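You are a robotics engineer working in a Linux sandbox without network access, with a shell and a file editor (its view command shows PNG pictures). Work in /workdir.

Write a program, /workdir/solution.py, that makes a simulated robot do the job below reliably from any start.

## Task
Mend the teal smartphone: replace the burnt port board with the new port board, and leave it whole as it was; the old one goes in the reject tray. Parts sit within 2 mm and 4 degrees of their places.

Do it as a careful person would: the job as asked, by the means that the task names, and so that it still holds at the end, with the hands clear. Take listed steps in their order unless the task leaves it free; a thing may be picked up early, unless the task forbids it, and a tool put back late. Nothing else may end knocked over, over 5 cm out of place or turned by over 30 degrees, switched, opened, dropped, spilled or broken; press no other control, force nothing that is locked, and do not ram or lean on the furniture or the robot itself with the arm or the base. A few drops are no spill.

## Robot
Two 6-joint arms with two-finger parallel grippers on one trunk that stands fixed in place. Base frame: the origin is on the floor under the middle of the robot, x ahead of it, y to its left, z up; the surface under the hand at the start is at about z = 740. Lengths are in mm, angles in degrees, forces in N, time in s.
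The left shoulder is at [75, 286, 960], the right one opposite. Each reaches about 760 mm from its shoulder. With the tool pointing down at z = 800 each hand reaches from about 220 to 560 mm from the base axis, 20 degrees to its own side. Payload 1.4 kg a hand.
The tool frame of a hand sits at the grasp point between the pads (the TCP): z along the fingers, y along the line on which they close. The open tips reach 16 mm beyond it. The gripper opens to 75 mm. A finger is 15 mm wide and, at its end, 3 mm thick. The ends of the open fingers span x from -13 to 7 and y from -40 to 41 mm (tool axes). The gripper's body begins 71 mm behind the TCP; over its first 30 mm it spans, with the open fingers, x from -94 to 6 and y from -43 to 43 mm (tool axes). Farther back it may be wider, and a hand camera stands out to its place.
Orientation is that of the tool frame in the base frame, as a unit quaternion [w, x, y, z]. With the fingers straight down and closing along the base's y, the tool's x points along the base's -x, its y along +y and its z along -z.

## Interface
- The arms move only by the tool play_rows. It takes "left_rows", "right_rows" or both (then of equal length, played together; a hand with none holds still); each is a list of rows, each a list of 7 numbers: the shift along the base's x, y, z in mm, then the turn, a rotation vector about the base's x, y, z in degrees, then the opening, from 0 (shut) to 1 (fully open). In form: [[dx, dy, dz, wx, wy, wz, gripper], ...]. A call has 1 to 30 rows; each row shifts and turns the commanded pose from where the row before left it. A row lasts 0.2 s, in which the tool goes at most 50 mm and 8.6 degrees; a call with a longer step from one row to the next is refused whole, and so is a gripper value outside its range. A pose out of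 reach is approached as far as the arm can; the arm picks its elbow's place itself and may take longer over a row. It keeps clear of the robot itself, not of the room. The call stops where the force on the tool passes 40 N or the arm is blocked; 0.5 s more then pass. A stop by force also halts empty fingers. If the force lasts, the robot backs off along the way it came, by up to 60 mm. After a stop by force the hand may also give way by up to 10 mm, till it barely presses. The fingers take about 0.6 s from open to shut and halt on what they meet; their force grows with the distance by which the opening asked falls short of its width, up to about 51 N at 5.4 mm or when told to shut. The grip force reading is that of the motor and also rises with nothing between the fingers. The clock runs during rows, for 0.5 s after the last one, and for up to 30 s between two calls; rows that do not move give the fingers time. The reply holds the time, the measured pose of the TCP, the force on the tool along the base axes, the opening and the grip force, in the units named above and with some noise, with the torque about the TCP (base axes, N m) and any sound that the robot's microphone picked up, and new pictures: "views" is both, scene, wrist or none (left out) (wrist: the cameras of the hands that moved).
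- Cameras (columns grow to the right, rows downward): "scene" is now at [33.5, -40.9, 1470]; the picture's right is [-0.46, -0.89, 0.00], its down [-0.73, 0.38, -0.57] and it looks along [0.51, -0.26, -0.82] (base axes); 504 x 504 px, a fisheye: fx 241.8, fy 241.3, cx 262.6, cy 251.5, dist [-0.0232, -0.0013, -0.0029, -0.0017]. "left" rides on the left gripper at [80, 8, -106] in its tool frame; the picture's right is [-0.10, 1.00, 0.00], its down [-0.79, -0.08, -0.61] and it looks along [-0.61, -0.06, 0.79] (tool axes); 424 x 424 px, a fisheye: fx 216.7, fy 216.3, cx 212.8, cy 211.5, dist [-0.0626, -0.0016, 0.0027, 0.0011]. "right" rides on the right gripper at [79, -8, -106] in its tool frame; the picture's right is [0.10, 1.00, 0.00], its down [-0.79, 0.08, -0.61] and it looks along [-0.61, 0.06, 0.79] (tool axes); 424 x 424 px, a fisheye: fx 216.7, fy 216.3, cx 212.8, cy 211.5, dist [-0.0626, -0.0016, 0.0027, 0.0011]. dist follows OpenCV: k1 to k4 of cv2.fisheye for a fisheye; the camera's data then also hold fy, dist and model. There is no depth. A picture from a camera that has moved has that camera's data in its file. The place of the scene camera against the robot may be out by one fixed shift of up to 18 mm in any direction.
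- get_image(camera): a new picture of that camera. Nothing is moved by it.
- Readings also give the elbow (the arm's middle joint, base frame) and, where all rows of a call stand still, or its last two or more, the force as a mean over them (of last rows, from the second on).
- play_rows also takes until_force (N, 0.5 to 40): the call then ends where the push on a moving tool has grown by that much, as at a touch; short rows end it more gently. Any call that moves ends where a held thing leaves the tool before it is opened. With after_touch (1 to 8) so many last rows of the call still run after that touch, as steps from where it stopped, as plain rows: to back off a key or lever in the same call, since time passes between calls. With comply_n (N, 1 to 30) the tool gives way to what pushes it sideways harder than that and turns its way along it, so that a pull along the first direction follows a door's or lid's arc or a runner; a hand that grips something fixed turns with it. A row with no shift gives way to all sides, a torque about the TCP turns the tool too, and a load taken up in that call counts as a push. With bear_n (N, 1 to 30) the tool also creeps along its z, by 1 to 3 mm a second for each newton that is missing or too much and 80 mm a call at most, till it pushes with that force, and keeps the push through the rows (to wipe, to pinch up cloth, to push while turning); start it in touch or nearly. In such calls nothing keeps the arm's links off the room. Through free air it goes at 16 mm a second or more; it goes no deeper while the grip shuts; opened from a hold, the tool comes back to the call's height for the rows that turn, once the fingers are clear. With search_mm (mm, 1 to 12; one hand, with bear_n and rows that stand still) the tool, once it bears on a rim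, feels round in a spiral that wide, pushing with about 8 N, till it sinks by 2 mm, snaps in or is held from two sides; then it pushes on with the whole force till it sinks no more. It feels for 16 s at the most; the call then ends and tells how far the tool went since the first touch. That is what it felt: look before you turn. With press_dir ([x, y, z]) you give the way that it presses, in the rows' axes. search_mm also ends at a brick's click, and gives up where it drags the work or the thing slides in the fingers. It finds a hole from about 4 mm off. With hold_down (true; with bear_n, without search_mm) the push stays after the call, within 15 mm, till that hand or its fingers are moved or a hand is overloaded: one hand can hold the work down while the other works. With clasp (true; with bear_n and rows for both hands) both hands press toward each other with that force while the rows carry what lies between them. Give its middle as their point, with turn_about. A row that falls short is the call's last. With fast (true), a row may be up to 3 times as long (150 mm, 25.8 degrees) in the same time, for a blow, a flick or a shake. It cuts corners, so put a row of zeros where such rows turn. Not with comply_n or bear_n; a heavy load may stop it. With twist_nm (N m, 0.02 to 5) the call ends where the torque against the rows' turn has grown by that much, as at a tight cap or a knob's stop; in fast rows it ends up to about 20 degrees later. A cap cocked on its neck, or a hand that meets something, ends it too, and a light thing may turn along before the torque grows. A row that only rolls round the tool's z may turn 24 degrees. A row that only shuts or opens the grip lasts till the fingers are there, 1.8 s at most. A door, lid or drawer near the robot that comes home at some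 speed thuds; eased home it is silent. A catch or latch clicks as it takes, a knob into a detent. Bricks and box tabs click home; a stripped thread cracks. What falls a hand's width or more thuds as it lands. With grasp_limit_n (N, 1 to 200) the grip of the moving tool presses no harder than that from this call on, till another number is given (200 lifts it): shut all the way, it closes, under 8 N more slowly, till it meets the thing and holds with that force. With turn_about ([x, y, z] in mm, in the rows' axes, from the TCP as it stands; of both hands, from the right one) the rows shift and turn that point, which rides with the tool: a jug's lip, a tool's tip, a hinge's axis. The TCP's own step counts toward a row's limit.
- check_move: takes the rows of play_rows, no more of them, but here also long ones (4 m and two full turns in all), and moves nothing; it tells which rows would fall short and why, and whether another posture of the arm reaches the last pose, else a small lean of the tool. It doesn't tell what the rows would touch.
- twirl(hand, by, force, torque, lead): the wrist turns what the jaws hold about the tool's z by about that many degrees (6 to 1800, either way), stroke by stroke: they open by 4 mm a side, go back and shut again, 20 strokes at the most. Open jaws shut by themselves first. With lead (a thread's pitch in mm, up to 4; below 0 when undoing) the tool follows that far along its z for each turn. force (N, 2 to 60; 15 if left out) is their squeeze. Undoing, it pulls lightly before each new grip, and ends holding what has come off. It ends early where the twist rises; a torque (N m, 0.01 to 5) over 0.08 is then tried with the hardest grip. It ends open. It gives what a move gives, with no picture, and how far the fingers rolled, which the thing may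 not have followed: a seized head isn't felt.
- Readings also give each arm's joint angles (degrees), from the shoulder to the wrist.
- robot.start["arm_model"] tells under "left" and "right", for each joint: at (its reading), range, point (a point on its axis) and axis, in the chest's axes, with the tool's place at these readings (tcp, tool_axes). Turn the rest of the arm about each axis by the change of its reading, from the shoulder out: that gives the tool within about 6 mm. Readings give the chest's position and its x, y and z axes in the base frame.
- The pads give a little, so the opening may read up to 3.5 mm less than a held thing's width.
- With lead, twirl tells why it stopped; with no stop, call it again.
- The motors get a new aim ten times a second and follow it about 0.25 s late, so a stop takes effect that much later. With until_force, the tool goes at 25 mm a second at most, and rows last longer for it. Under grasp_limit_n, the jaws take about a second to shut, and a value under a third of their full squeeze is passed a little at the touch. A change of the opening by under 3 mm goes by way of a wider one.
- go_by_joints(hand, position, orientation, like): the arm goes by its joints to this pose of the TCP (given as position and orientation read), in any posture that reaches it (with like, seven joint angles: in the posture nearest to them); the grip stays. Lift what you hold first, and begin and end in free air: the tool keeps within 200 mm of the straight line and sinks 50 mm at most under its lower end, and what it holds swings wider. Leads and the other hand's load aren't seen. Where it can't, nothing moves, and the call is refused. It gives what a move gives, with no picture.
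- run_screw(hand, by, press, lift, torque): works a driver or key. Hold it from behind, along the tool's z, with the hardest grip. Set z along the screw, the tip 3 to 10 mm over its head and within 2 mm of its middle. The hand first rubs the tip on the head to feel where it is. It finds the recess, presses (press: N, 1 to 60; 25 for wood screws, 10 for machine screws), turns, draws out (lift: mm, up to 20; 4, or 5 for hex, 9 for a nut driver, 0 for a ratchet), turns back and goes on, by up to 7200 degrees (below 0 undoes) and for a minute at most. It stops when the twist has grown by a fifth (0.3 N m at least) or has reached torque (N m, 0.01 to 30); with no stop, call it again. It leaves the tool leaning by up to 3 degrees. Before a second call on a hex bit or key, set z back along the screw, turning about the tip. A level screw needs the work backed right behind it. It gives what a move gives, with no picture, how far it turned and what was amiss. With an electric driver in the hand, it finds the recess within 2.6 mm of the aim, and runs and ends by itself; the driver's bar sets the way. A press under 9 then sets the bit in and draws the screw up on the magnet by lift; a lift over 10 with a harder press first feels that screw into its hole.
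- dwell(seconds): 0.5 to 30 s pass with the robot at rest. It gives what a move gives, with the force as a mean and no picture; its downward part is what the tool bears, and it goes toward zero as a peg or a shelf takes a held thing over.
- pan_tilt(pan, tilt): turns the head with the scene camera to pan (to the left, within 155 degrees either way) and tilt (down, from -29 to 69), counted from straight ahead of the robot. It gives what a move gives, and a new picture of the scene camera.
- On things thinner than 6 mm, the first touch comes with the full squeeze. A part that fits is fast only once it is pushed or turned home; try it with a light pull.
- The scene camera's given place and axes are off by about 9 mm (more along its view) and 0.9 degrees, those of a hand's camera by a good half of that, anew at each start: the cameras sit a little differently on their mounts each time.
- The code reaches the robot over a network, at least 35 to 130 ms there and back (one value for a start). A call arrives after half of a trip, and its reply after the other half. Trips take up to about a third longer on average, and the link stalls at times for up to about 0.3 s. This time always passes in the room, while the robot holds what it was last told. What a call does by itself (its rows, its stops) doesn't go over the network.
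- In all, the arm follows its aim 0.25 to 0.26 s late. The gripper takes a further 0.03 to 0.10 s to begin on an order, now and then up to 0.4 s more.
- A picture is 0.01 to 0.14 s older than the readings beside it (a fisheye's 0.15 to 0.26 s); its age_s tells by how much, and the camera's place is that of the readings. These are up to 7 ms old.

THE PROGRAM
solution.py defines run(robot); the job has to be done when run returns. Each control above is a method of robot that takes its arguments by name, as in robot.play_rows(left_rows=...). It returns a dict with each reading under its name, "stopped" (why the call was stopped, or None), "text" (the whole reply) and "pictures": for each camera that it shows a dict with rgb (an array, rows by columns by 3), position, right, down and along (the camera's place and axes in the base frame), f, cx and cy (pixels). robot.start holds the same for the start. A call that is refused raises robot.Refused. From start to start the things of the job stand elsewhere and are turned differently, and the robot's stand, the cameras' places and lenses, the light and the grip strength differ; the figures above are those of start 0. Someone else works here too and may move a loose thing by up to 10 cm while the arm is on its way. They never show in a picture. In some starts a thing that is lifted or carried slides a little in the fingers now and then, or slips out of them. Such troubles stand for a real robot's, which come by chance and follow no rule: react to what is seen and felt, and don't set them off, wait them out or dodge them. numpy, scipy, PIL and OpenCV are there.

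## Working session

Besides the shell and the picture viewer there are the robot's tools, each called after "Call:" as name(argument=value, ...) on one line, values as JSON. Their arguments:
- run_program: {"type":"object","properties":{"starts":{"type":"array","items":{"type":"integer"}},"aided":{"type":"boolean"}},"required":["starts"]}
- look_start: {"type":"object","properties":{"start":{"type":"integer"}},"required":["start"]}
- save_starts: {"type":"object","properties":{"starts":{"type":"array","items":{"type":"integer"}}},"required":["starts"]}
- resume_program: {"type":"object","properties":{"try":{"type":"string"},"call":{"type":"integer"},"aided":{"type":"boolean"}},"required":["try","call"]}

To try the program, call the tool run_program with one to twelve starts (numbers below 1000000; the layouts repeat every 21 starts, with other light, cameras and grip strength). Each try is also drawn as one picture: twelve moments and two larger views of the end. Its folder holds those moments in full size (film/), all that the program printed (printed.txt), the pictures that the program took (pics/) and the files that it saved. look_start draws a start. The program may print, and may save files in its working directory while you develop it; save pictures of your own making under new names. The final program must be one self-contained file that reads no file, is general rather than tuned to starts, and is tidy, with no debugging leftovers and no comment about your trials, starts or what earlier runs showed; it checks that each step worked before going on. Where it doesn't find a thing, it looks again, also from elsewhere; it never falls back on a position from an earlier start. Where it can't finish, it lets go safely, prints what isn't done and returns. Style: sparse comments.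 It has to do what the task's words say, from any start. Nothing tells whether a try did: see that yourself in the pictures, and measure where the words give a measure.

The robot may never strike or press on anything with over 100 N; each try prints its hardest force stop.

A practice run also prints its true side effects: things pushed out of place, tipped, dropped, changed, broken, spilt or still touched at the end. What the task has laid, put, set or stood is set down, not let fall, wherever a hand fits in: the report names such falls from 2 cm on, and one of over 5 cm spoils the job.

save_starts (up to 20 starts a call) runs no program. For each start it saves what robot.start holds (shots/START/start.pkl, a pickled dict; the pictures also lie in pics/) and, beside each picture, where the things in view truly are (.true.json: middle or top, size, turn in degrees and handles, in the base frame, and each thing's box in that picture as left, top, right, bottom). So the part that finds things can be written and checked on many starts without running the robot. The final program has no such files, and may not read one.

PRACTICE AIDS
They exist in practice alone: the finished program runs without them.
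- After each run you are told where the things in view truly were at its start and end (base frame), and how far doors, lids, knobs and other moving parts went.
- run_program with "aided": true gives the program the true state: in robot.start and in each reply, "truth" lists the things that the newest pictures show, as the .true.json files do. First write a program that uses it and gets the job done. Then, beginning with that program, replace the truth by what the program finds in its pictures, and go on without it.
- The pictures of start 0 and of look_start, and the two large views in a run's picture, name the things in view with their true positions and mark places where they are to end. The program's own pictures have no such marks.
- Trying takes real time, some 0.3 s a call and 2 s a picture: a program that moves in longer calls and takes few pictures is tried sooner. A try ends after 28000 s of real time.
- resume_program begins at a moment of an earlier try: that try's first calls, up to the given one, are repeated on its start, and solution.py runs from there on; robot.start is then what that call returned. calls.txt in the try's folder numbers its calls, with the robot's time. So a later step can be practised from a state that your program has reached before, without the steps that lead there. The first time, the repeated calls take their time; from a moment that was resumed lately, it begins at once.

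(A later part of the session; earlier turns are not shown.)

Call:
run_program(starts=[20,24,26,29,35,71,72,73,74,75,76,77])

```text
start 20: the program ran to its end; ended at 216 s after 150 calls; force stops 0; side effects: none; picture: runs/032_start20/film.png
truly, at the start (base frame, mm): new port board middle [435.0, 50.0, 759.0], turned -90.0 degrees; back cover middle [505.0, -115.0, 782.0], turned -90.0 degrees; scrap top [540.0, 90.0, 752.0], turned -90.0 degrees; phone holder middle [505.0, -115.0, 761.0], turned -90.0 degrees; blue job board middle [485.0, -115.0, 772.0], turned -90.0 degrees; reject tray middle [540.0, 90.0, 759.0], turned -90.0 degrees; folded blue t-shirt middle [401.0, 399.0, 769.0], turned -179.0 degrees; folded blue t-shirt middle [405.0, 393.0, 749.0], turned 179.0 degrees
truly, at the end (base frame, mm): new port board middle [505.0, -51.0, 769.0], turned -89.0 degrees; back cover middle [505.0, -115.0, 782.0], turned -90.0 degrees; burnt port board middle [558.0, 102.0, 754.0], turned -21.0 degrees; scrap top [540.0, 90.0, 752.0], turned -90.0 degrees; phone holder middle [505.0, -115.0, 761.0], turned -90.0 degrees; blue job board middle [485.0, -115.0, 772.0], turned -90.0 degrees; reject tray middle [540.0, 90.0, 759.0], turned -90.0 degrees; folded blue t-shirt middle [401.0, 399.0, 769.0], turned -179.0 degrees; folded blue t-shirt middle [405.0, 393.0, 749.0], turned 179.0 degrees; phone repair leaflet middle [771.0, -120.0, 873.0], turned -105.0 degrees; blue t-shirt middle [612.0, -545.0, 796.0], its own corners (two of the hem, then the upper outer ends) [[549.0, -604.0, 745.0], [597.0, -598.0, 745.0], [731.0, -549.0, 745.0], [613.0, -639.0, 745.0]], the middle of its top edge [679.0, -540.0, 815.0], 11%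 lying open
The phone is mended.

start 24: the program ran to its end; ended at 204 s after 145 calls; force stops 0; side effects: none; picture: runs/032_start24/film.png
truly, at the start (base frame, mm): new port board middle [385.0, 50.0, 759.0], turned -90.0 degrees; back cover middle [455.0, -115.0, 782.0], turned -90.0 degrees; scrap top [490.0, 90.0, 752.0], turned -90.0 degrees; phone holder middle [455.0, -115.0, 761.0], turned -90.0 degrees; blue job board middle [435.0, -115.0, 772.0], turned -90.0 degrees; reject tray middle [490.0, 90.0, 759.0], turned -90.0 degrees; folded blue t-shirt middle [351.0, 399.0, 769.0], turned -179.0 degrees; folded blue t-shirt middle [355.0, 393.0, 749.0], turned 179.0 degrees
truly, at the end (base frame, mm): new port board middle [455.0, -51.0, 769.0], turned -90.0 degrees; back cover middle [455.0, -115.0, 782.0], turned -90.0 degrees; burnt port board middle [505.0, 99.0, 754.0], turned -35.0 degrees; scrap top [490.0, 90.0, 752.0], turned -90.0 degrees; phone holder middle [455.0, -115.0, 761.0], turned -90.0 degrees; blue job board middle [435.0, -115.0, 772.0], turned -90.0 degrees; folded blue t-shirt middle [351.0, 399.0, 769.0], turned -179.0 degrees; reject tray middle [490.0, 90.0, 759.0], turned -90.0 degrees; folded blue t-shirt middle [355.0, 393.0, 749.0], turned 179.0 degrees; phone repair leaflet middle [718.0, -31.0, 873.0], turned -78.0 degrees; blue t-shirt middle [562.0, -545.0, 796.0], its own corners (two of the hem, then the upper outer ends) [[499.0, -604.0, 745.0], [547.0, -598.0, 745.0], [681.0, -549.0, 745.0], [563.0, -639.0, 745.0]], the middle of its top edge [629.0, -540.0, 815.0], 11% lying open
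The phone is mended.

start 26: the program ran to its end; ended at 188 s after 135 calls; force stops 0; side effects: none; picture: runs/032_start26/film.png
truly, at the start (base frame, mm): new port board middle [335.0, 50.0, 759.0], turned -90.0 degrees; back cover middle [405.0, -115.0, 782.0], turned -90.0 degrees; scrap top [440.0, 90.0, 752.0], turned -90.0 degrees; phone holder middle [405.0, -115.0, 761.0], turned -90.0 degrees; blue job board middle [385.0, -115.0, 772.0], turned -90.0 degrees; reject tray middle [440.0, 90.0, 759.0], turned -90.0 degrees; folded blue t-shirt middle [301.0, 399.0, 769.0], turned -179.0 degrees; folded blue t-shirt middle [305.0, 393.0, 749.0], turned 179.0 degrees; blue t-shirt middle [512.0, -545.0, 796.0], its own corners (two of the hem, then the upper outer ends) [[449.0, -605.0, 745.0], [497.0, -598.0, 745.0], [631.0, -550.0, 745.0], [512.0, -640.0, 745.0]], the middle of its top edge [579.0, -540.0, 815.0], 11% lying open; phone repair leaflet middle [691.0, -18.0, 873.0], turned -90.0 degrees; wash tub middle [521.0, -545.0, 762.0], turned 90.0 degrees
truly, at the end (base frame, mm): new port board middle [405.0, -52.0, 769.0], turned -90.0 degrees; back cover middle [405.0, -115.0, 782.0], turned -90.0 degrees; burnt port board middle [448.0, 92.0, 754.0], turned -35.0 degrees; scrap top [439.0, 89.0, 752.0], turned -90.0 degrees; phone holder middle [405.0, -115.0, 761.0], turned -90.0 degrees; blue job board middle [385.0, -115.0, 772.0], turned -90.0 degrees; folded blue t-shirt middle [301.0, 399.0, 769.0], turned -179.0 degrees; folded blue t-shirt middle [305.0, 393.0, 749.0], turned 179.0 degrees; reject tray middle [439.0, 89.0, 759.0], turned -90.0 degrees; phone repair leaflet middle [691.0, -18.0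, 873.0], turned -90.0 degrees; red t-shirt middle [600.0, 449.0, 788.0], its own corners (two of the hem, then the upper outer ends) [[714.0, 400.0, 746.0], [594.0, 406.0, 746.0], [616.0, 357.0, 746.0], [697.0, 487.0, 777.0]], the middle of its top edge [652.0, 464.0, 824.0], 12% lying open; wash tub middle [602.0, 458.0, 762.0], turned 90.0 degrees; blue t-shirt middle [512.0, -545.0, 796.0], its own corners (two of the hem, then the upper outer ends) [[449.0, -605.0, 745.0], [497.0, -598.0, 745.0], [631.0, -550.0, 745.0], [512.0, -640.0, 745.0]], the middle of its top edge [579.0, -540.0, 815.0], 11% lying open
The phone is mended.

start 29: the program ran to its end; ended at 207 s after 142 calls; force stops 0; side effects: none; picture: runs/032_start29/film.png
truly, at the start (base frame, mm): new port board middle [385.0, -50.0, 759.0], turned -90.0 degrees; back cover middle [455.0, -215.0, 782.0], turned -90.0 degrees; scrap top [490.0, -10.0, 752.0], turned -90.0 degrees; phone holder middle [455.0, -215.0, 761.0], turned -90.0 degrees; reject tray middle [490.0, -10.0, 759.0], turned -90.0 degrees; blue job board middle [435.0, -215.0, 772.0], turned -90.0 degrees; folded blue t-shirt middle [351.0, 299.0, 769.0], turned -179.0 degrees; folded blue t-shirt middle [355.0, 293.0, 749.0], turned 179.0 degrees
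truly, at the end (base frame, mm): new port board middle [455.0, -151.0, 769.0], turned -90.0 degrees; back cover middle [455.0, -215.0, 782.0], turned -90.0 degrees; burnt port board middle [494.0, -15.0, 754.0], turned -47.0 degrees; scrap top [491.0, -10.0, 752.0], turned -90.0 degrees; phone holder middle [455.0, -215.0, 761.0], turned -90.0 degrees; blue job board middle [435.0, -215.0, 772.0], turned -90.0 degrees; folded blue t-shirt middle [351.0, 299.0, 769.0], turned -179.0 degrees; folded blue t-shirt middle [355.0, 293.0, 749.0], turned 179.0 degrees; reject tray middle [491.0, -10.0, 759.0], turned -90.0 degrees; phone repair leaflet middle [743.0, -120.0, 873.0], turned -100.0 degrees; red t-shirt middle [650.0, 349.0, 788.0], its own corners (two of the hem, then the upper outer ends) [[764.0, 300.0, 746.0], [644.0, 306.0, 746.0], [666.0, 257.0, 746.0], [747.0, 387.0, 777.0]], the middle of its top edge [702.0, 364.0, 824.0], 12% lying open
The phone is mended.

start 35: the program ran to its end; ended at 201 s after 142 calls; force stops 0; side effects: none; picture: runs/032_start35/film.png
truly, at the start (base frame, mm): new port board middle [335.0, 100.0, 759.0], turned -90.0 degrees; back cover middle [405.0, -65.0, 782.0], turned -90.0 degrees; scrap top [440.0, 140.0, 752.0], turned -90.0 degrees; phone holder middle [405.0, -65.0, 761.0], turned -90.0 degrees; blue job board middle [385.0, -65.0, 772.0], turned -90.0 degrees; reject tray middle [440.0, 140.0, 759.0], turned -90.0 degrees; folded blue t-shirt middle [301.0, 449.0, 769.0], turned -179.0 degrees; folded blue t-shirt middle [305.0, 443.0, 749.0], turned 179.0 degrees; phone repair leaflet middle [669.0, 63.0, 873.0], turned -77.0 degrees; red t-shirt middle [600.0, 499.0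, 788.0], its own corners (two of the hem, then the upper outer ends) [[714.0, 450.0, 746.0], [594.0, 456.0, 746.0], [616.0, 407.0, 746.0], [697.0, 537.0, 777.0]], the middle of its top edge [652.0, 514.0, 824.0], 12% lying open
truly, at the end (base frame, mm): new port board middle [405.0, -1.0, 769.0], turned -90.0 degrees; back cover middle [405.0, -65.0, 782.0], turned -90.0 degrees; burnt port board middle [452.0, 146.0, 754.0], turned -31.0 degrees; scrap top [440.0, 140.0, 752.0], turned -90.0 degrees; phone holder middle [405.0, -65.0, 761.0], turned -90.0 degrees; blue job board middle [385.0, -65.0, 772.0], turned -90.0 degrees; folded blue t-shirt middle [301.0, 449.0, 769.0], turned -179.0 degrees; reject tray middle [440.0, 140.0, 759.0], turned -90.0 degrees; folded blue t-shirt middle [305.0, 443.0, 749.0], turned 179.0 degrees; phone repair leaflet middle [669.0, 63.0, 873.0], turned -77.0 degrees; blue t-shirt middle [512.0, -495.0, 796.0], its own corners (two of the hem, then the upper outer ends) [[449.0, -555.0, 745.0], [497.0, -548.0, 745.0], [631.0, -500.0, 745.0], [512.0, -590.0, 745.0]], the middle of its top edge [579.0, -490.0, 815.0], 11% lying open; red t-shirt middle [600.0, 499.0, 788.0], its own corners (two of the hem, then the upper outer ends) [[714.0, 450.0, 746.0], [594.0, 456.0, 746.0], [616.0, 407.0, 746.0], [697.0, 537.0, 777.0]], the middle of its top edge [652.0, 514.0, 824.0], 12% lying open
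The phone is mended.

start 71: the program ran to its end; ended at 196 s after 140 calls; force stops 0; side effects: none; picture: runs/032_start71/film.png
truly, at the start (base frame, mm): new port board middle [385.0, -50.0, 759.0], turned -90.0 degrees; back cover middle [455.0, -215.0, 782.0], turned -90.0 degrees; scrap top [490.0, -10.0, 752.0], turned -90.0 degrees; phone holder middle [455.0, -215.0, 761.0], turned -90.0 degrees; blue job board middle [435.0, -215.0, 772.0], turned -90.0 degrees; reject tray middle [490.0, -10.0, 759.0], turned -90.0 degrees; folded blue t-shirt middle [351.0, 299.0, 769.0], turned -179.0 degrees; folded blue t-shirt middle [355.0, 293.0, 749.0], turned 179.0 degrees
truly, at the end (base frame, mm): new port board middle [455.0, -151.0, 769.0], turned -90.0 degrees; back cover middle [455.0, -215.0, 782.0], turned -90.0 degrees; burnt port board middle [494.0, -14.0, 754.0], turned -47.0 degrees; scrap top [493.0, -8.0, 752.0], turned -90.0 degrees; phone holder middle [455.0, -215.0, 761.0], turned -90.0 degrees; blue job board middle [435.0, -215.0, 772.0], turned -90.0 degrees; folded blue t-shirt middle [351.0, 299.0, 769.0], turned -179.0 degrees; folded blue t-shirt middle [355.0, 293.0, 749.0], turned 179.0 degrees; reject tray middle [493.0, -8.0, 759.0], turned -90.0 degrees; phone repair leaflet middle [743.0, -120.0, 873.0], turned -100.0 degrees; red t-shirt middle [650.0, 349.0, 788.0], its own corners (two of the hem, then the upper outer ends) [[764.0, 300.0, 746.0], [644.0, 306.0, 746.0], [666.0, 257.0, 746.0], [747.0, 387.0, 777.0]], the middle of its top edge [702.0, 364.0, 824.0], 12% lying open
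The phone is mended.

start 72: the program ran to its end; ended at 202 s after 144 calls; force stops 0; side effects: none; picture: runs/032_start72/film.png
truly, at the start (base frame, mm): new port board middle [335.0, 100.0, 759.0], turned -90.0 degrees; back cover middle [405.0, -65.0, 782.0], turned -90.0 degrees; scrap top [440.0, 140.0, 752.0], turned -90.0 degrees; phone holder middle [405.0, -65.0, 761.0], turned -90.0 degrees; blue job board middle [385.0, -65.0, 772.0], turned -90.0 degrees; reject tray middle [440.0, 140.0, 759.0], turned -90.0 degrees; folded blue t-shirt middle [301.0, 449.0, 769.0], turned -179.0 degrees; folded blue t-shirt middle [305.0, 443.0, 749.0], turned 179.0 degrees; phone repair leaflet middle [699.0, -11.0, 873.0], turned -88.0 degrees
truly, at the end (base frame, mm): new port board middle [405.0, -2.0, 769.0], turned -90.0 degrees; back cover middle [405.0, -65.0, 782.0], turned -90.0 degrees; burnt port board middle [449.0, 150.0, 754.0], turned -33.0 degrees; scrap top [440.0, 140.0, 752.0], turned -90.0 degrees; phone holder middle [405.0, -65.0, 761.0], turned -90.0 degrees; blue job board middle [385.0, -65.0, 772.0], turned -90.0 degrees; folded blue t-shirt middle [301.0, 449.0, 769.0], turned -179.0 degrees; reject tray middle [440.0, 140.0, 759.0], turned -90.0 degrees; folded blue t-shirt middle [305.0, 443.0, 749.0], turned 179.0 degrees; phone repair leaflet middle [699.0, -11.0, 873.0], turned -88.0 degrees; blue t-shirt middle [512.0, -495.0, 796.0], its own corners (two of the hem, then the upper outer ends) [[449.0, -555.0, 745.0], [497.0, -548.0, 745.0], [631.0, -500.0, 745.0], [512.0, -590.0, 745.0]], the middle of its top edge [579.0, -490.0, 815.0], 11% lying open; red t-shirt middle [600.0, 499.0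, 788.0], its own corners (two of the hem, then the upper outer ends) [[714.0, 450.0, 746.0], [594.0, 456.0, 746.0], [616.0, 407.0, 746.0], [697.0, 537.0, 777.0]], the middle of its top edge [652.0, 514.0, 824.0], 12% lying open; wash tub middle [521.0, -495.0, 762.0], turned 90.0 degrees
The phone is mended.

start 73: the program ran to its end; ended at 181 s after 130 calls; force stops 0; side effects: none; picture: runs/032_start73/film.png
truly, at the start (base frame, mm): new port board middle [335.0, -50.0, 759.0], turned -90.0 degrees; back cover middle [405.0, -215.0, 782.0], turned -90.0 degrees; scrap top [440.0, -10.0, 752.0], turned -90.0 degrees; reject tray middle [440.0, -10.0, 759.0], turned -90.0 degrees; phone holder middle [405.0, -215.0, 761.0], turned -90.0 degrees; blue job board middle [385.0, -215.0, 772.0], turned -90.0 degrees; folded blue t-shirt middle [301.0, 299.0, 769.0], turned -179.0 degrees; folded blue t-shirt middle [305.0, 293.0, 749.0], turned 179.0 degrees
truly, at the end (base frame, mm): new port board middle [405.0, -151.0, 769.0], turned -90.0 degrees; back cover middle [405.0, -215.0, 782.0], turned -90.0 degrees; burnt port board middle [441.0, -17.0, 754.0], turned -88.0 degrees; scrap top [440.0, -10.0, 752.0], turned -90.0 degrees; phone holder middle [405.0, -215.0, 761.0], turned -90.0 degrees; blue job board middle [385.0, -215.0, 772.0], turned -90.0 degrees; folded blue t-shirt middle [301.0, 299.0, 769.0], turned -179.0 degrees; folded blue t-shirt middle [305.0, 293.0, 749.0], turned 179.0 degrees; reject tray middle [440.0, -10.0, 759.0], turned -90.0 degrees; phone repair leaflet middle [681.0, -141.0, 873.0], turned -103.0 degrees; red t-shirt middle [600.0, 349.0, 788.0], its own corners (two of the hem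, then the upper outer ends) [[714.0, 300.0, 746.0], [594.0, 306.0, 746.0], [616.0, 257.0, 746.0], [697.0, 387.0, 777.0]], the middle of its top edge [652.0, 364.0, 824.0], 12% lying open; wash tub middle [602.0, 358.0, 762.0], turned 90.0 degrees
The phone is mended.

start 74: the program ran to its end; ended at 208 s after 142 calls; force stops 0; side effects: none; picture: runs/032_start74/film.png
truly, at the start (base frame, mm): new port board middle [385.0, 100.0, 759.0], turned -90.0 degrees; back cover middle [455.0, -65.0, 782.0], turned -90.0 degrees; scrap top [490.0, 140.0, 752.0], turned -90.0 degrees; phone holder middle [455.0, -65.0, 761.0], turned -90.0 degrees; blue job board middle [435.0, -65.0, 772.0], turned -90.0 degrees; reject tray middle [490.0, 140.0, 759.0], turned -90.0 degrees; folded blue t-shirt middle [351.0, 449.0, 769.0], turned -179.0 degrees; folded blue t-shirt middle [355.0, 443.0, 749.0], turned 179.0 degrees
truly, at the end (base frame, mm): new port board middle [455.0, -1.0, 769.0], turned -90.0 degrees; back cover middle [455.0, -65.0, 782.0], turned -90.0 degrees; burnt port board middle [507.0, 148.0, 754.0], turned -36.0 degrees; scrap top [490.0, 140.0, 752.0], turned -90.0 degrees; phone holder middle [455.0, -65.0, 761.0], turned -90.0 degrees; blue job board middle [435.0, -65.0, 772.0], turned -90.0 degrees; reject tray middle [490.0, 140.0, 759.0], turned -90.0 degrees; folded blue t-shirt middle [351.0, 449.0, 769.0], turned -179.0 degrees; folded blue t-shirt middle [355.0, 443.0, 749.0], turned 179.0 degrees; phone repair leaflet middle [745.0, 30.0, 873.0], turned -77.0 degrees; blue t-shirt middle [562.0, -495.0, 796.0], its own corners (two of the hem, then the upper outer ends) [[499.0, -554.0, 745.0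], [547.0, -548.0, 745.0], [681.0, -499.0, 745.0], [563.0, -589.0, 745.0]], the middle of its top edge [629.0, -490.0, 815.0], 11% lying open
The phone is mended.

start 75: the program ran to its end; ended at 216 s after 156 calls; force stops 0; side effects: none; picture: runs/032_start75/film.png
truly, at the start (base frame, mm): new port board middle [385.0, 50.0, 759.0], turned -90.0 degrees; back cover middle [455.0, -115.0, 782.0], turned -90.0 degrees; scrap top [490.0, 90.0, 752.0], turned -90.0 degrees; reject tray middle [490.0, 90.0, 759.0], turned -90.0 degrees; phone holder middle [455.0, -115.0, 761.0], turned -90.0 degrees; blue job board middle [435.0, -115.0, 772.0], turned -90.0 degrees; folded blue t-shirt middle [351.0, 399.0, 769.0], turned -179.0 degrees; folded blue t-shirt middle [355.0, 393.0, 749.0], turned 179.0 degrees
truly, at the end (base frame, mm): new port board middle [455.0, -51.0, 769.0], turned -90.0 degrees; back cover middle [455.0, -115.0, 782.0], turned -90.0 degrees; burnt port board middle [504.0, 97.0, 754.0], turned -35.0 degrees; scrap top [490.0, 90.0, 752.0], turned -90.0 degrees; phone holder middle [455.0, -115.0, 761.0], turned -90.0 degrees; blue job board middle [435.0, -115.0, 772.0], turned -90.0 degrees; folded blue t-shirt middle [351.0, 399.0, 769.0], turned -179.0 degrees; reject tray middle [490.0, 90.0, 759.0], turned -90.0 degrees; folded blue t-shirt middle [355.0, 393.0, 749.0], turned 179.0 degrees; phone repair leaflet middle [755.0, -45.0, 873.0], turned -99.0 degrees; blue t-shirt middle [562.0, -545.0, 796.0], its own corners (two of the hem, then the upper outer ends) [[499.0, -604.0, 745.0], [547.0, -598.0, 745.0], [681.0, -549.0, 745.0], [563.0, -639.0, 745.0]], the middle of its top edge [629.0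, -540.0, 815.0], 11% lying open
The phone is mended.

start 76: the program ran to its end; ended at 181 s after 128 calls; force stops 0; side effects: none; picture: runs/032_start76/film.png
truly, at the start (base frame, mm): new port board middle [335.0, 0.0, 759.0], turned -90.0 degrees; back cover middle [405.0, -165.0, 782.0], turned -90.0 degrees; scrap top [440.0, 40.0, 752.0], turned -90.0 degrees; phone holder middle [405.0, -165.0, 761.0], turned -90.0 degrees; blue job board middle [385.0, -165.0, 772.0], turned -90.0 degrees; reject tray middle [440.0, 40.0, 759.0], turned -90.0 degrees; folded blue t-shirt middle [301.0, 349.0, 769.0], turned -179.0 degrees; folded blue t-shirt middle [305.0, 343.0, 749.0], turned 179.0 degrees; blue t-shirt middle [512.0, -595.0, 796.0], its own corners (two of the hem, then the upper outer ends) [[449.0, -654.0, 745.0], [497.0, -648.0, 745.0], [631.0, -599.0, 745.0], [513.0, -689.0, 745.0]], the middle of its top edge [579.0, -590.0, 815.0], 11% lying open
truly, at the end (base frame, mm): new port board middle [405.0, -101.0, 769.0], turned -90.0 degrees; back cover middle [405.0, -165.0, 782.0], turned -90.0 degrees; burnt port board middle [447.0, 39.0, 754.0], turned -35.0 degrees; scrap top [440.0, 40.0, 752.0], turned -90.0 degrees; phone holder middle [405.0, -165.0, 761.0], turned -90.0 degrees; blue job board middle [385.0, -165.0, 772.0], turned -90.0 degrees; folded blue t-shirt middle [301.0, 349.0, 769.0], turned -179.0 degrees; folded blue t-shirt middle [305.0, 343.0, 749.0], turned 179.0 degrees; reject tray middle [440.0, 40.0, 759.0], turned -90.0 degrees; phone repair leaflet middle [698.0, -68.0, 873.0], turned -87.0 degrees; red t-shirt middle [600.0, 400.0, 788.0], its own corners (two of the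 hem, then the upper outer ends) [[714.0, 350.0, 746.0], [594.0, 357.0, 746.0], [615.0, 308.0, 746.0], [697.0, 437.0, 777.0]], the middle of its top edge [652.0, 414.0, 824.0], 12% lying open; wash tub middle [602.0, 408.0, 762.0], turned 90.0 degrees; blue t-shirt middle [512.0, -595.0, 796.0], its own corners (two of the hem, then the upper outer ends) [[449.0, -654.0, 745.0], [497.0, -648.0, 745.0], [631.0, -599.0, 745.0], [513.0, -689.0, 745.0]], the middle of its top edge [579.0, -590.0, 815.0], 11% lying open
The phone is mended.

start 77: the program ran to its end; ended at 289 s after 202 calls; force stops 0; side effects: none; picture: runs/032_start77/film.png
truly, at the start (base frame, mm): new port board middle [335.0, 100.0, 759.0], turned -90.0 degrees; back cover middle [405.0, -65.0, 782.0], turned -90.0 degrees; scrap top [440.0, 140.0, 752.0], turned -90.0 degrees; phone holder middle [405.0, -65.0, 761.0], turned -90.0 degrees; blue job board middle [385.0, -65.0, 772.0], turned -90.0 degrees; reject tray middle [440.0, 140.0, 759.0], turned -90.0 degrees; folded blue t-shirt middle [301.0, 449.0, 769.0], turned -179.0 degrees; phone repair leaflet middle [669.0, 63.0, 873.0], turned -77.0 degrees; folded blue t-shirt middle [305.0, 443.0, 749.0], turned 179.0 degrees
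truly, at the end (base frame, mm): new port board middle [405.0, -1.0, 769.0], turned -90.0 degrees; back cover middle [405.0, -65.0, 782.0], turned -90.0 degrees; burnt port board middle [451.0, 146.0, 754.0], turned -31.0 degrees; scrap top [440.0, 140.0, 752.0], turned -90.0 degrees; phone holder middle [405.0, -65.0, 761.0], turned -90.0 degrees; blue job board middle [385.0, -65.0, 772.0], turned -90.0 degrees; folded blue t-shirt middle [301.0, 449.0, 769.0], turned -179.0 degrees; reject tray middle [440.0, 140.0, 759.0], turned -90.0 degrees; folded blue t-shirt middle [305.0, 443.0, 749.0], turned 179.0 degrees; phone repair leaflet middle [669.0, 63.0, 873.0], turned -77.0 degrees; blue t-shirt middle [512.0, -495.0, 796.0], its own corners (two of the hem, then the upper outer ends) [[449.0, -555.0, 745.0], [497.0, -548.0, 745.0], [631.0, -500.0, 745.0], [512.0, -590.0, 745.0]], the middle of its top edge [579.0, -490.0, 815.0], 11% lying open; red t-shirt middle [600.0, 499.0, 788.0], its own corners (two of the hem, then the upper outer ends) [[714.0, 450.0, 746.0], [594.0, 456.0, 746.0], [616.0, 407.0, 746.0], [697.0, 537.0, 777.0]], the middle of its top edge [652.0, 514.0, 824.0], 12% lying open; wash tub middle [521.0, -495.0, 762.0], turned 90.0 degrees
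The phone is mended.
```

```bash
cd /workdir && ls runs/032_start77/pics | grep -c png; ls runs/032_start77/pics | head -6; python - <<'P'
import glob,cv2,numpy as np
fs=sorted(f for f in glob.glob('runs/032_start77/pics/*right*.png'))
ims=[]
for i,f in enumerate(fs):
    if i>=16:
        im=np.ascontiguousarray(cv2.imread(f)[::-1,::-1][130:340,110:320]); im=cv2.resize(im,(170,170),interpolation=cv2.INTER_AREA)
        cv2.putText(im,str(i),(3,14),0,0.5,(0,255,255),1); ims.append(im)
while len(ims)%9: ims.append(np.zeros_like(ims[0]))
cv2.imwrite('tmp/s77.png',np.vstack([np.hstack(ims[i:i+9]) for i in range(0,len(ims),9)]))
P
```

```text
70
000_left.json
000_left.png
000_right.json
000_right.png
000_scene.json
000_scene.png
```

View /workdir/tmp/s77.png

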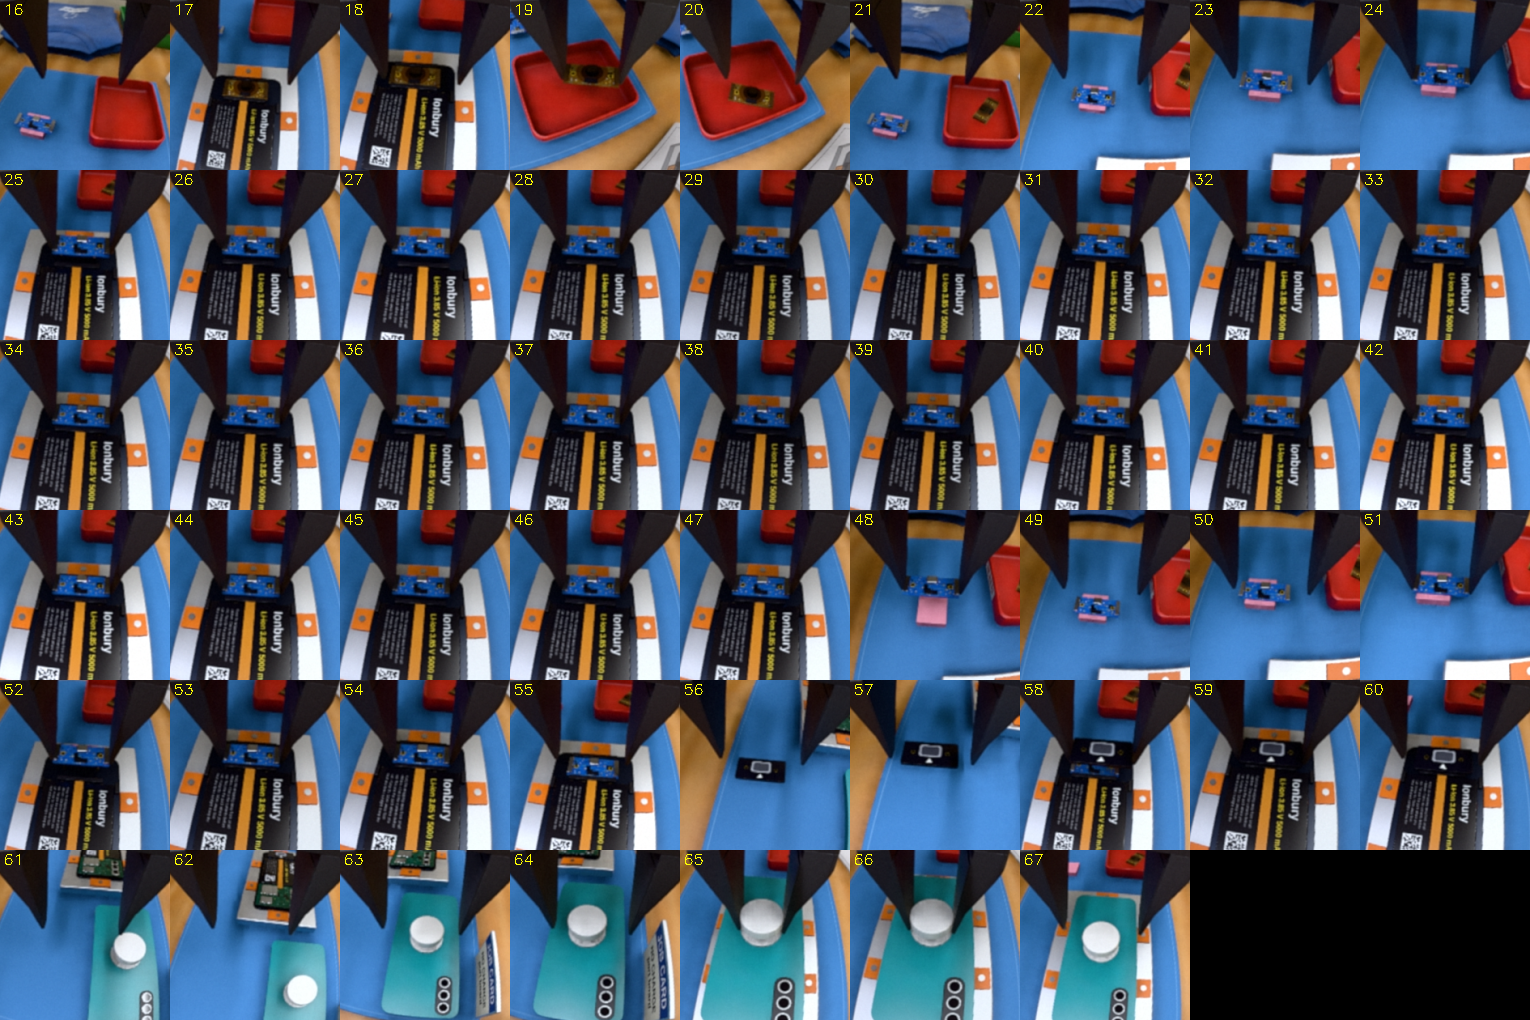

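```bash
cd /workdir && python - <<'P'
import glob,cv2,numpy as np
rows=[]; ends=[]
for s in (20,24,26,29,35,71,72,73,74,75,76,77):
    fs=sorted(glob.glob(f'runs/032_start{s}/pics/*right*.png')); I=[np.ascontiguousarray(cv2.imread(f)[::-1,::-1]) for f in fs]
    def teal(im):
        b,g,r=im[130:380,90:340].astype(float).transpose(2,0,1); return ((g>1.5*r)&(g>0.85*b)&(g>60)).mean()
    k=len(I)-1
    while teal(I[k])>0.03: k-=1
    pair=np.vstack([cv2.resize(I[k][150:290,130:300],(250,206)),cv2.resize(I[-1][150:400,90:340],(250,250))]); cv2.putText(pair,str(s),(3,16),0,0.6,(0,255,255),2); ends.append(pair)
    if s!=77:
        T=[cv2.resize(im[140:320,120:300],(60,60),interpolation=cv2.INTER_AREA) for im in I[5:]]
        T+= [np.zeros_like(T[0])]*(52-len(T)); r=np.vstack([np.hstack(T[:26]),np.hstack(T[26:52]),np.full((4,1560,3),255,np.uint8)]); cv2.putText(r,str(s),(1510,110),0,0.7,(0,255,255),2); rows.append(r)
cv2.imwrite('tmp/ends.png',np.vstack([np.hstack(ends[:6]),np.hstack(ends[6:])])); cv2.imwrite('tmp/seq.png',np.vstack(rows))
P
cmp solution.py dev/final_v4.py && cmp solution.py runs/032_start77/solution.py && echo same
```

```text
same
```

View /workdir/tmp/ends.png

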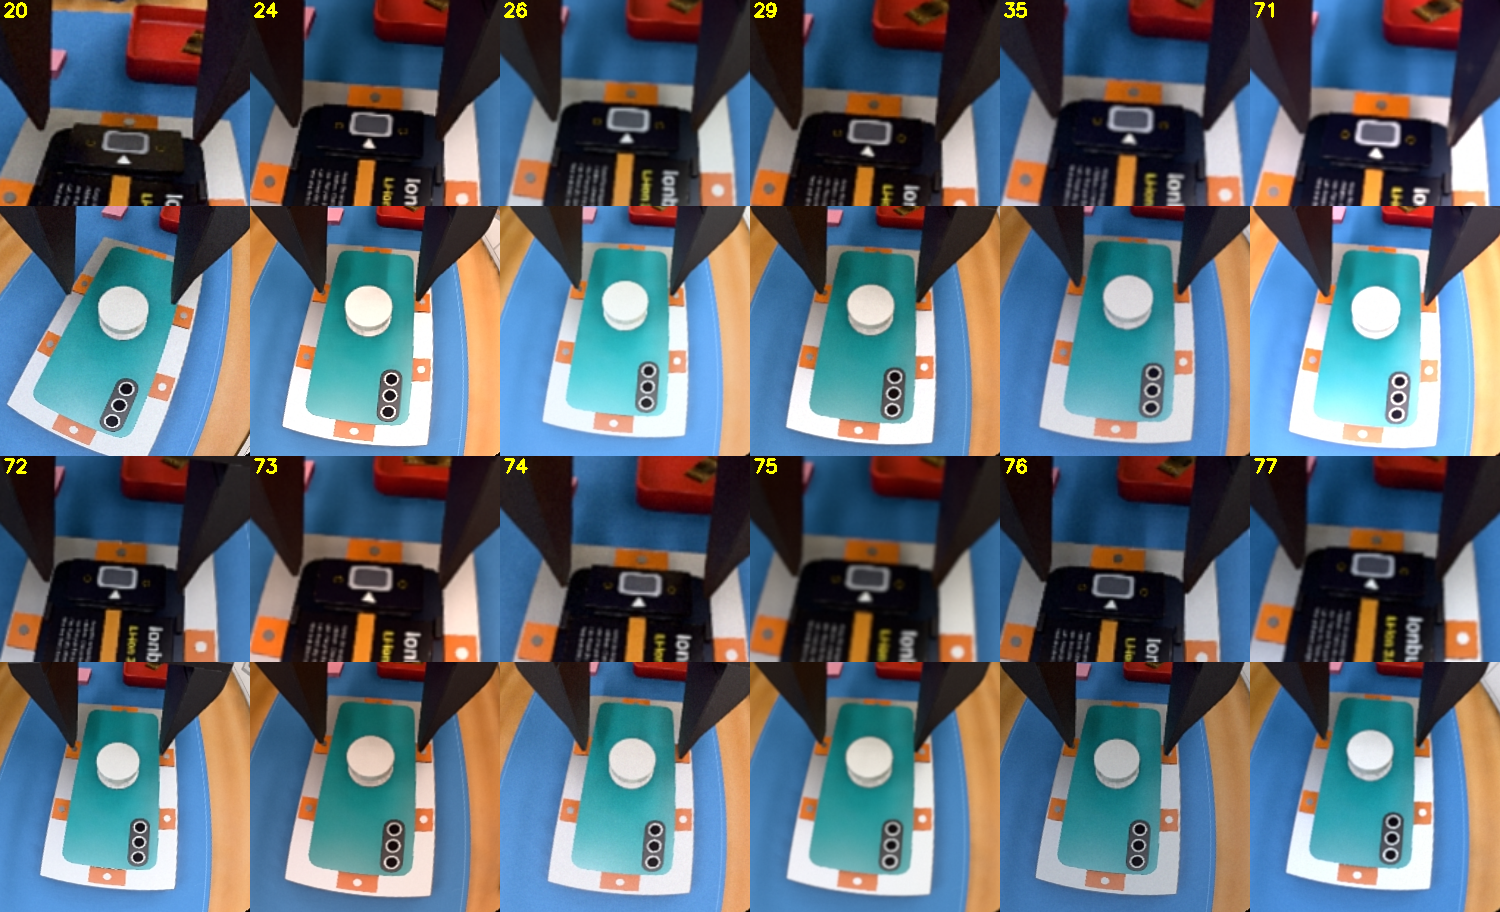

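View /workdir/tmp/seq.png

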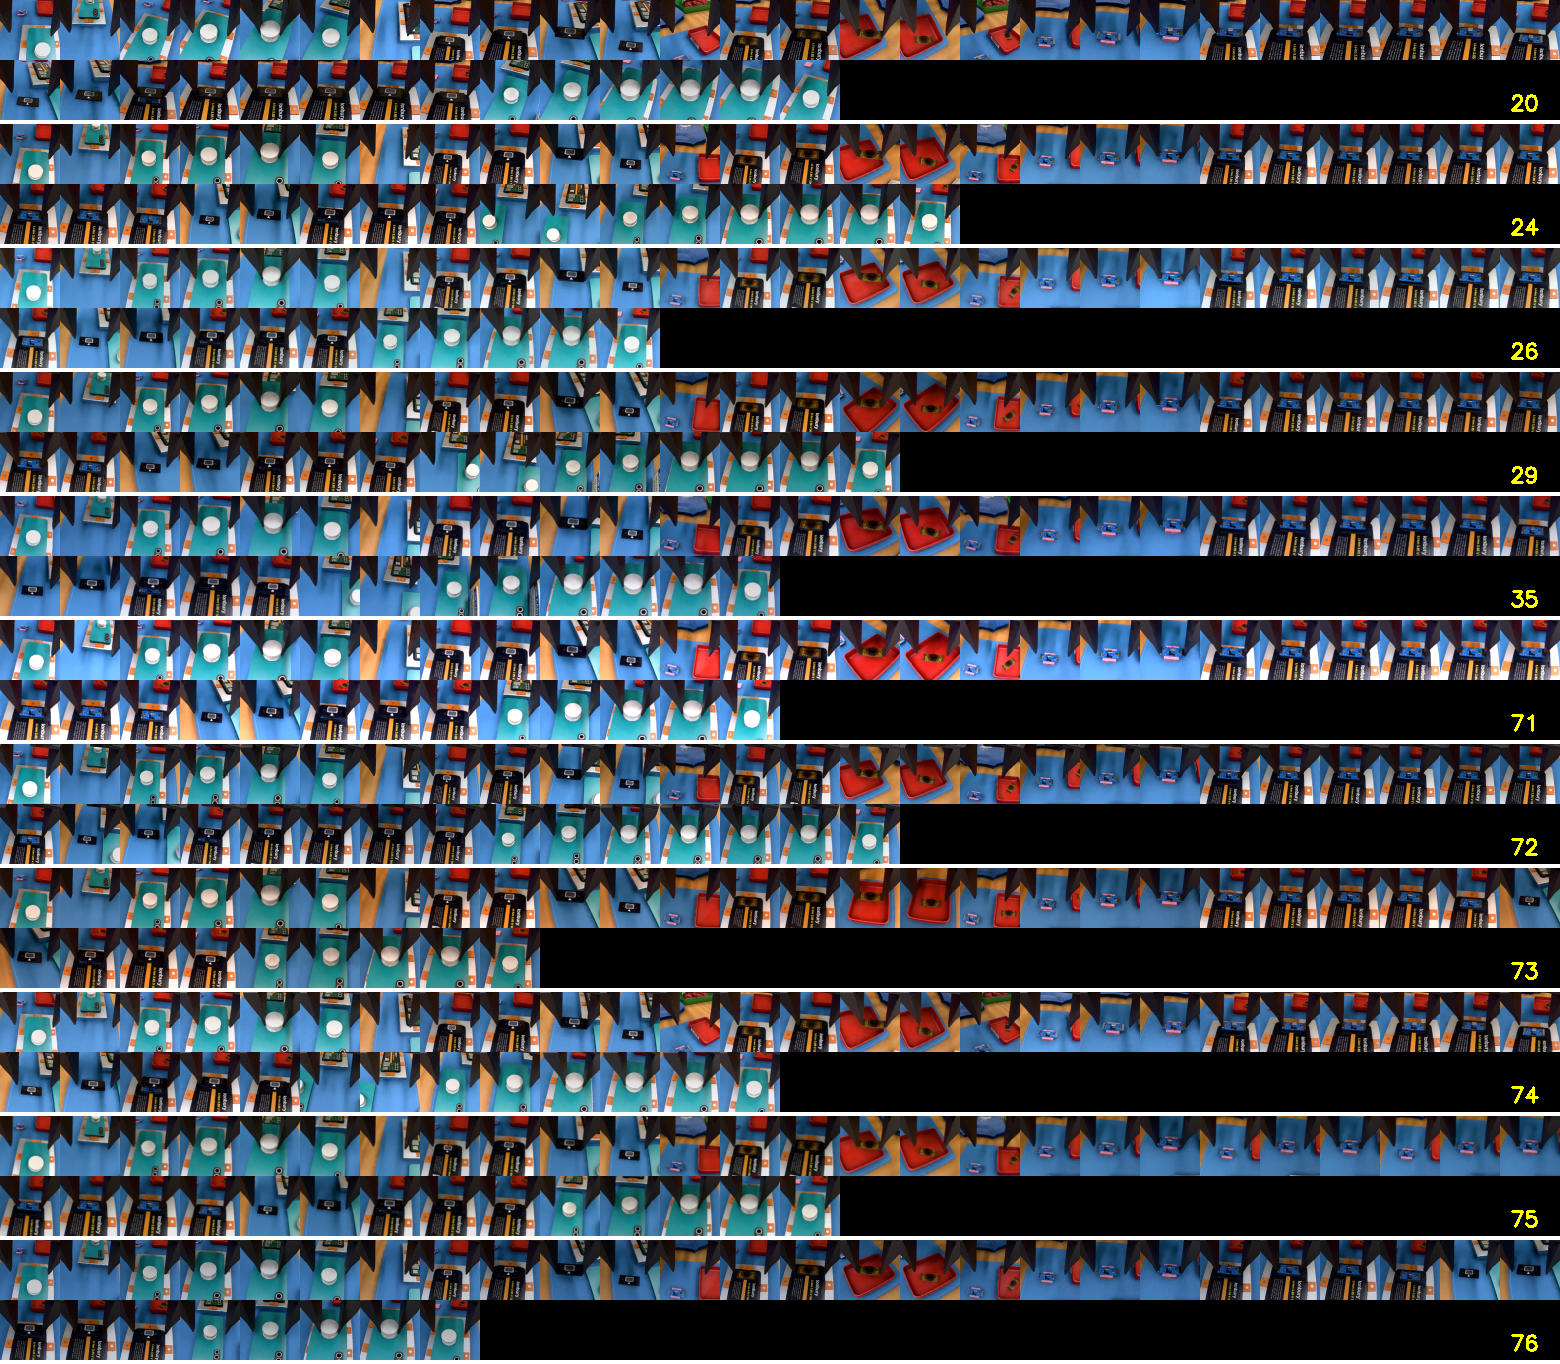

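```bash
cd /workdir && cmp solution.py dev/final_v4.py && echo identical && python3 -m py_compile solution.py && echo compiles && wc -l solution.py && grep -nE "open\(|pickle|truth|imwrite|\.save\(|np\.load" solution.py; grep -n "#" solution.py | head -60; ls -dt */ | head -20
```

```text
identical
compiles
961 solution.py
11:# ---------------------------------------------------------------- geometry
67:# ---------------------------------------------------------------- edge models
68:# An edge point is a row: place, direction (anticlockwise round its patch), and RGB
69:# weights under which the patch is brighter than its surroundings.
198:        self.enough = enough        # share of the edge points that must agree with a picture
199:        self.width = width          # between the fingers
200:        self.home = home            # pose in the holder's frame
201:        self.sink = 0.0             # how far below it the fingertips are sent
202:        self.misses = 0             # failed sightings; each lowers the bar, in case of glare
210:# ---------------------------------------------------------------- vision
365:# ---------------------------------------------------------------- the arm
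471:# ---------------------------------------------------------------- the job
472:# The room frame has the x and y of the readings, and z upward from the mat.
505:    # ---- moving
556:            # The wrist cannot turn all round, so a wide turn goes through the middle of its range.
576:    # ---- looking
707:                T = pose(T[:3, 3], spin(min(self.arm.bearing(T) - 15, 0)))      # spares the wrist's range
719:    # ---- handling
818:    # ---- steps
__pycache__/
tmp/
runs/
dev/
src/
shots/
pics/
start0/
```

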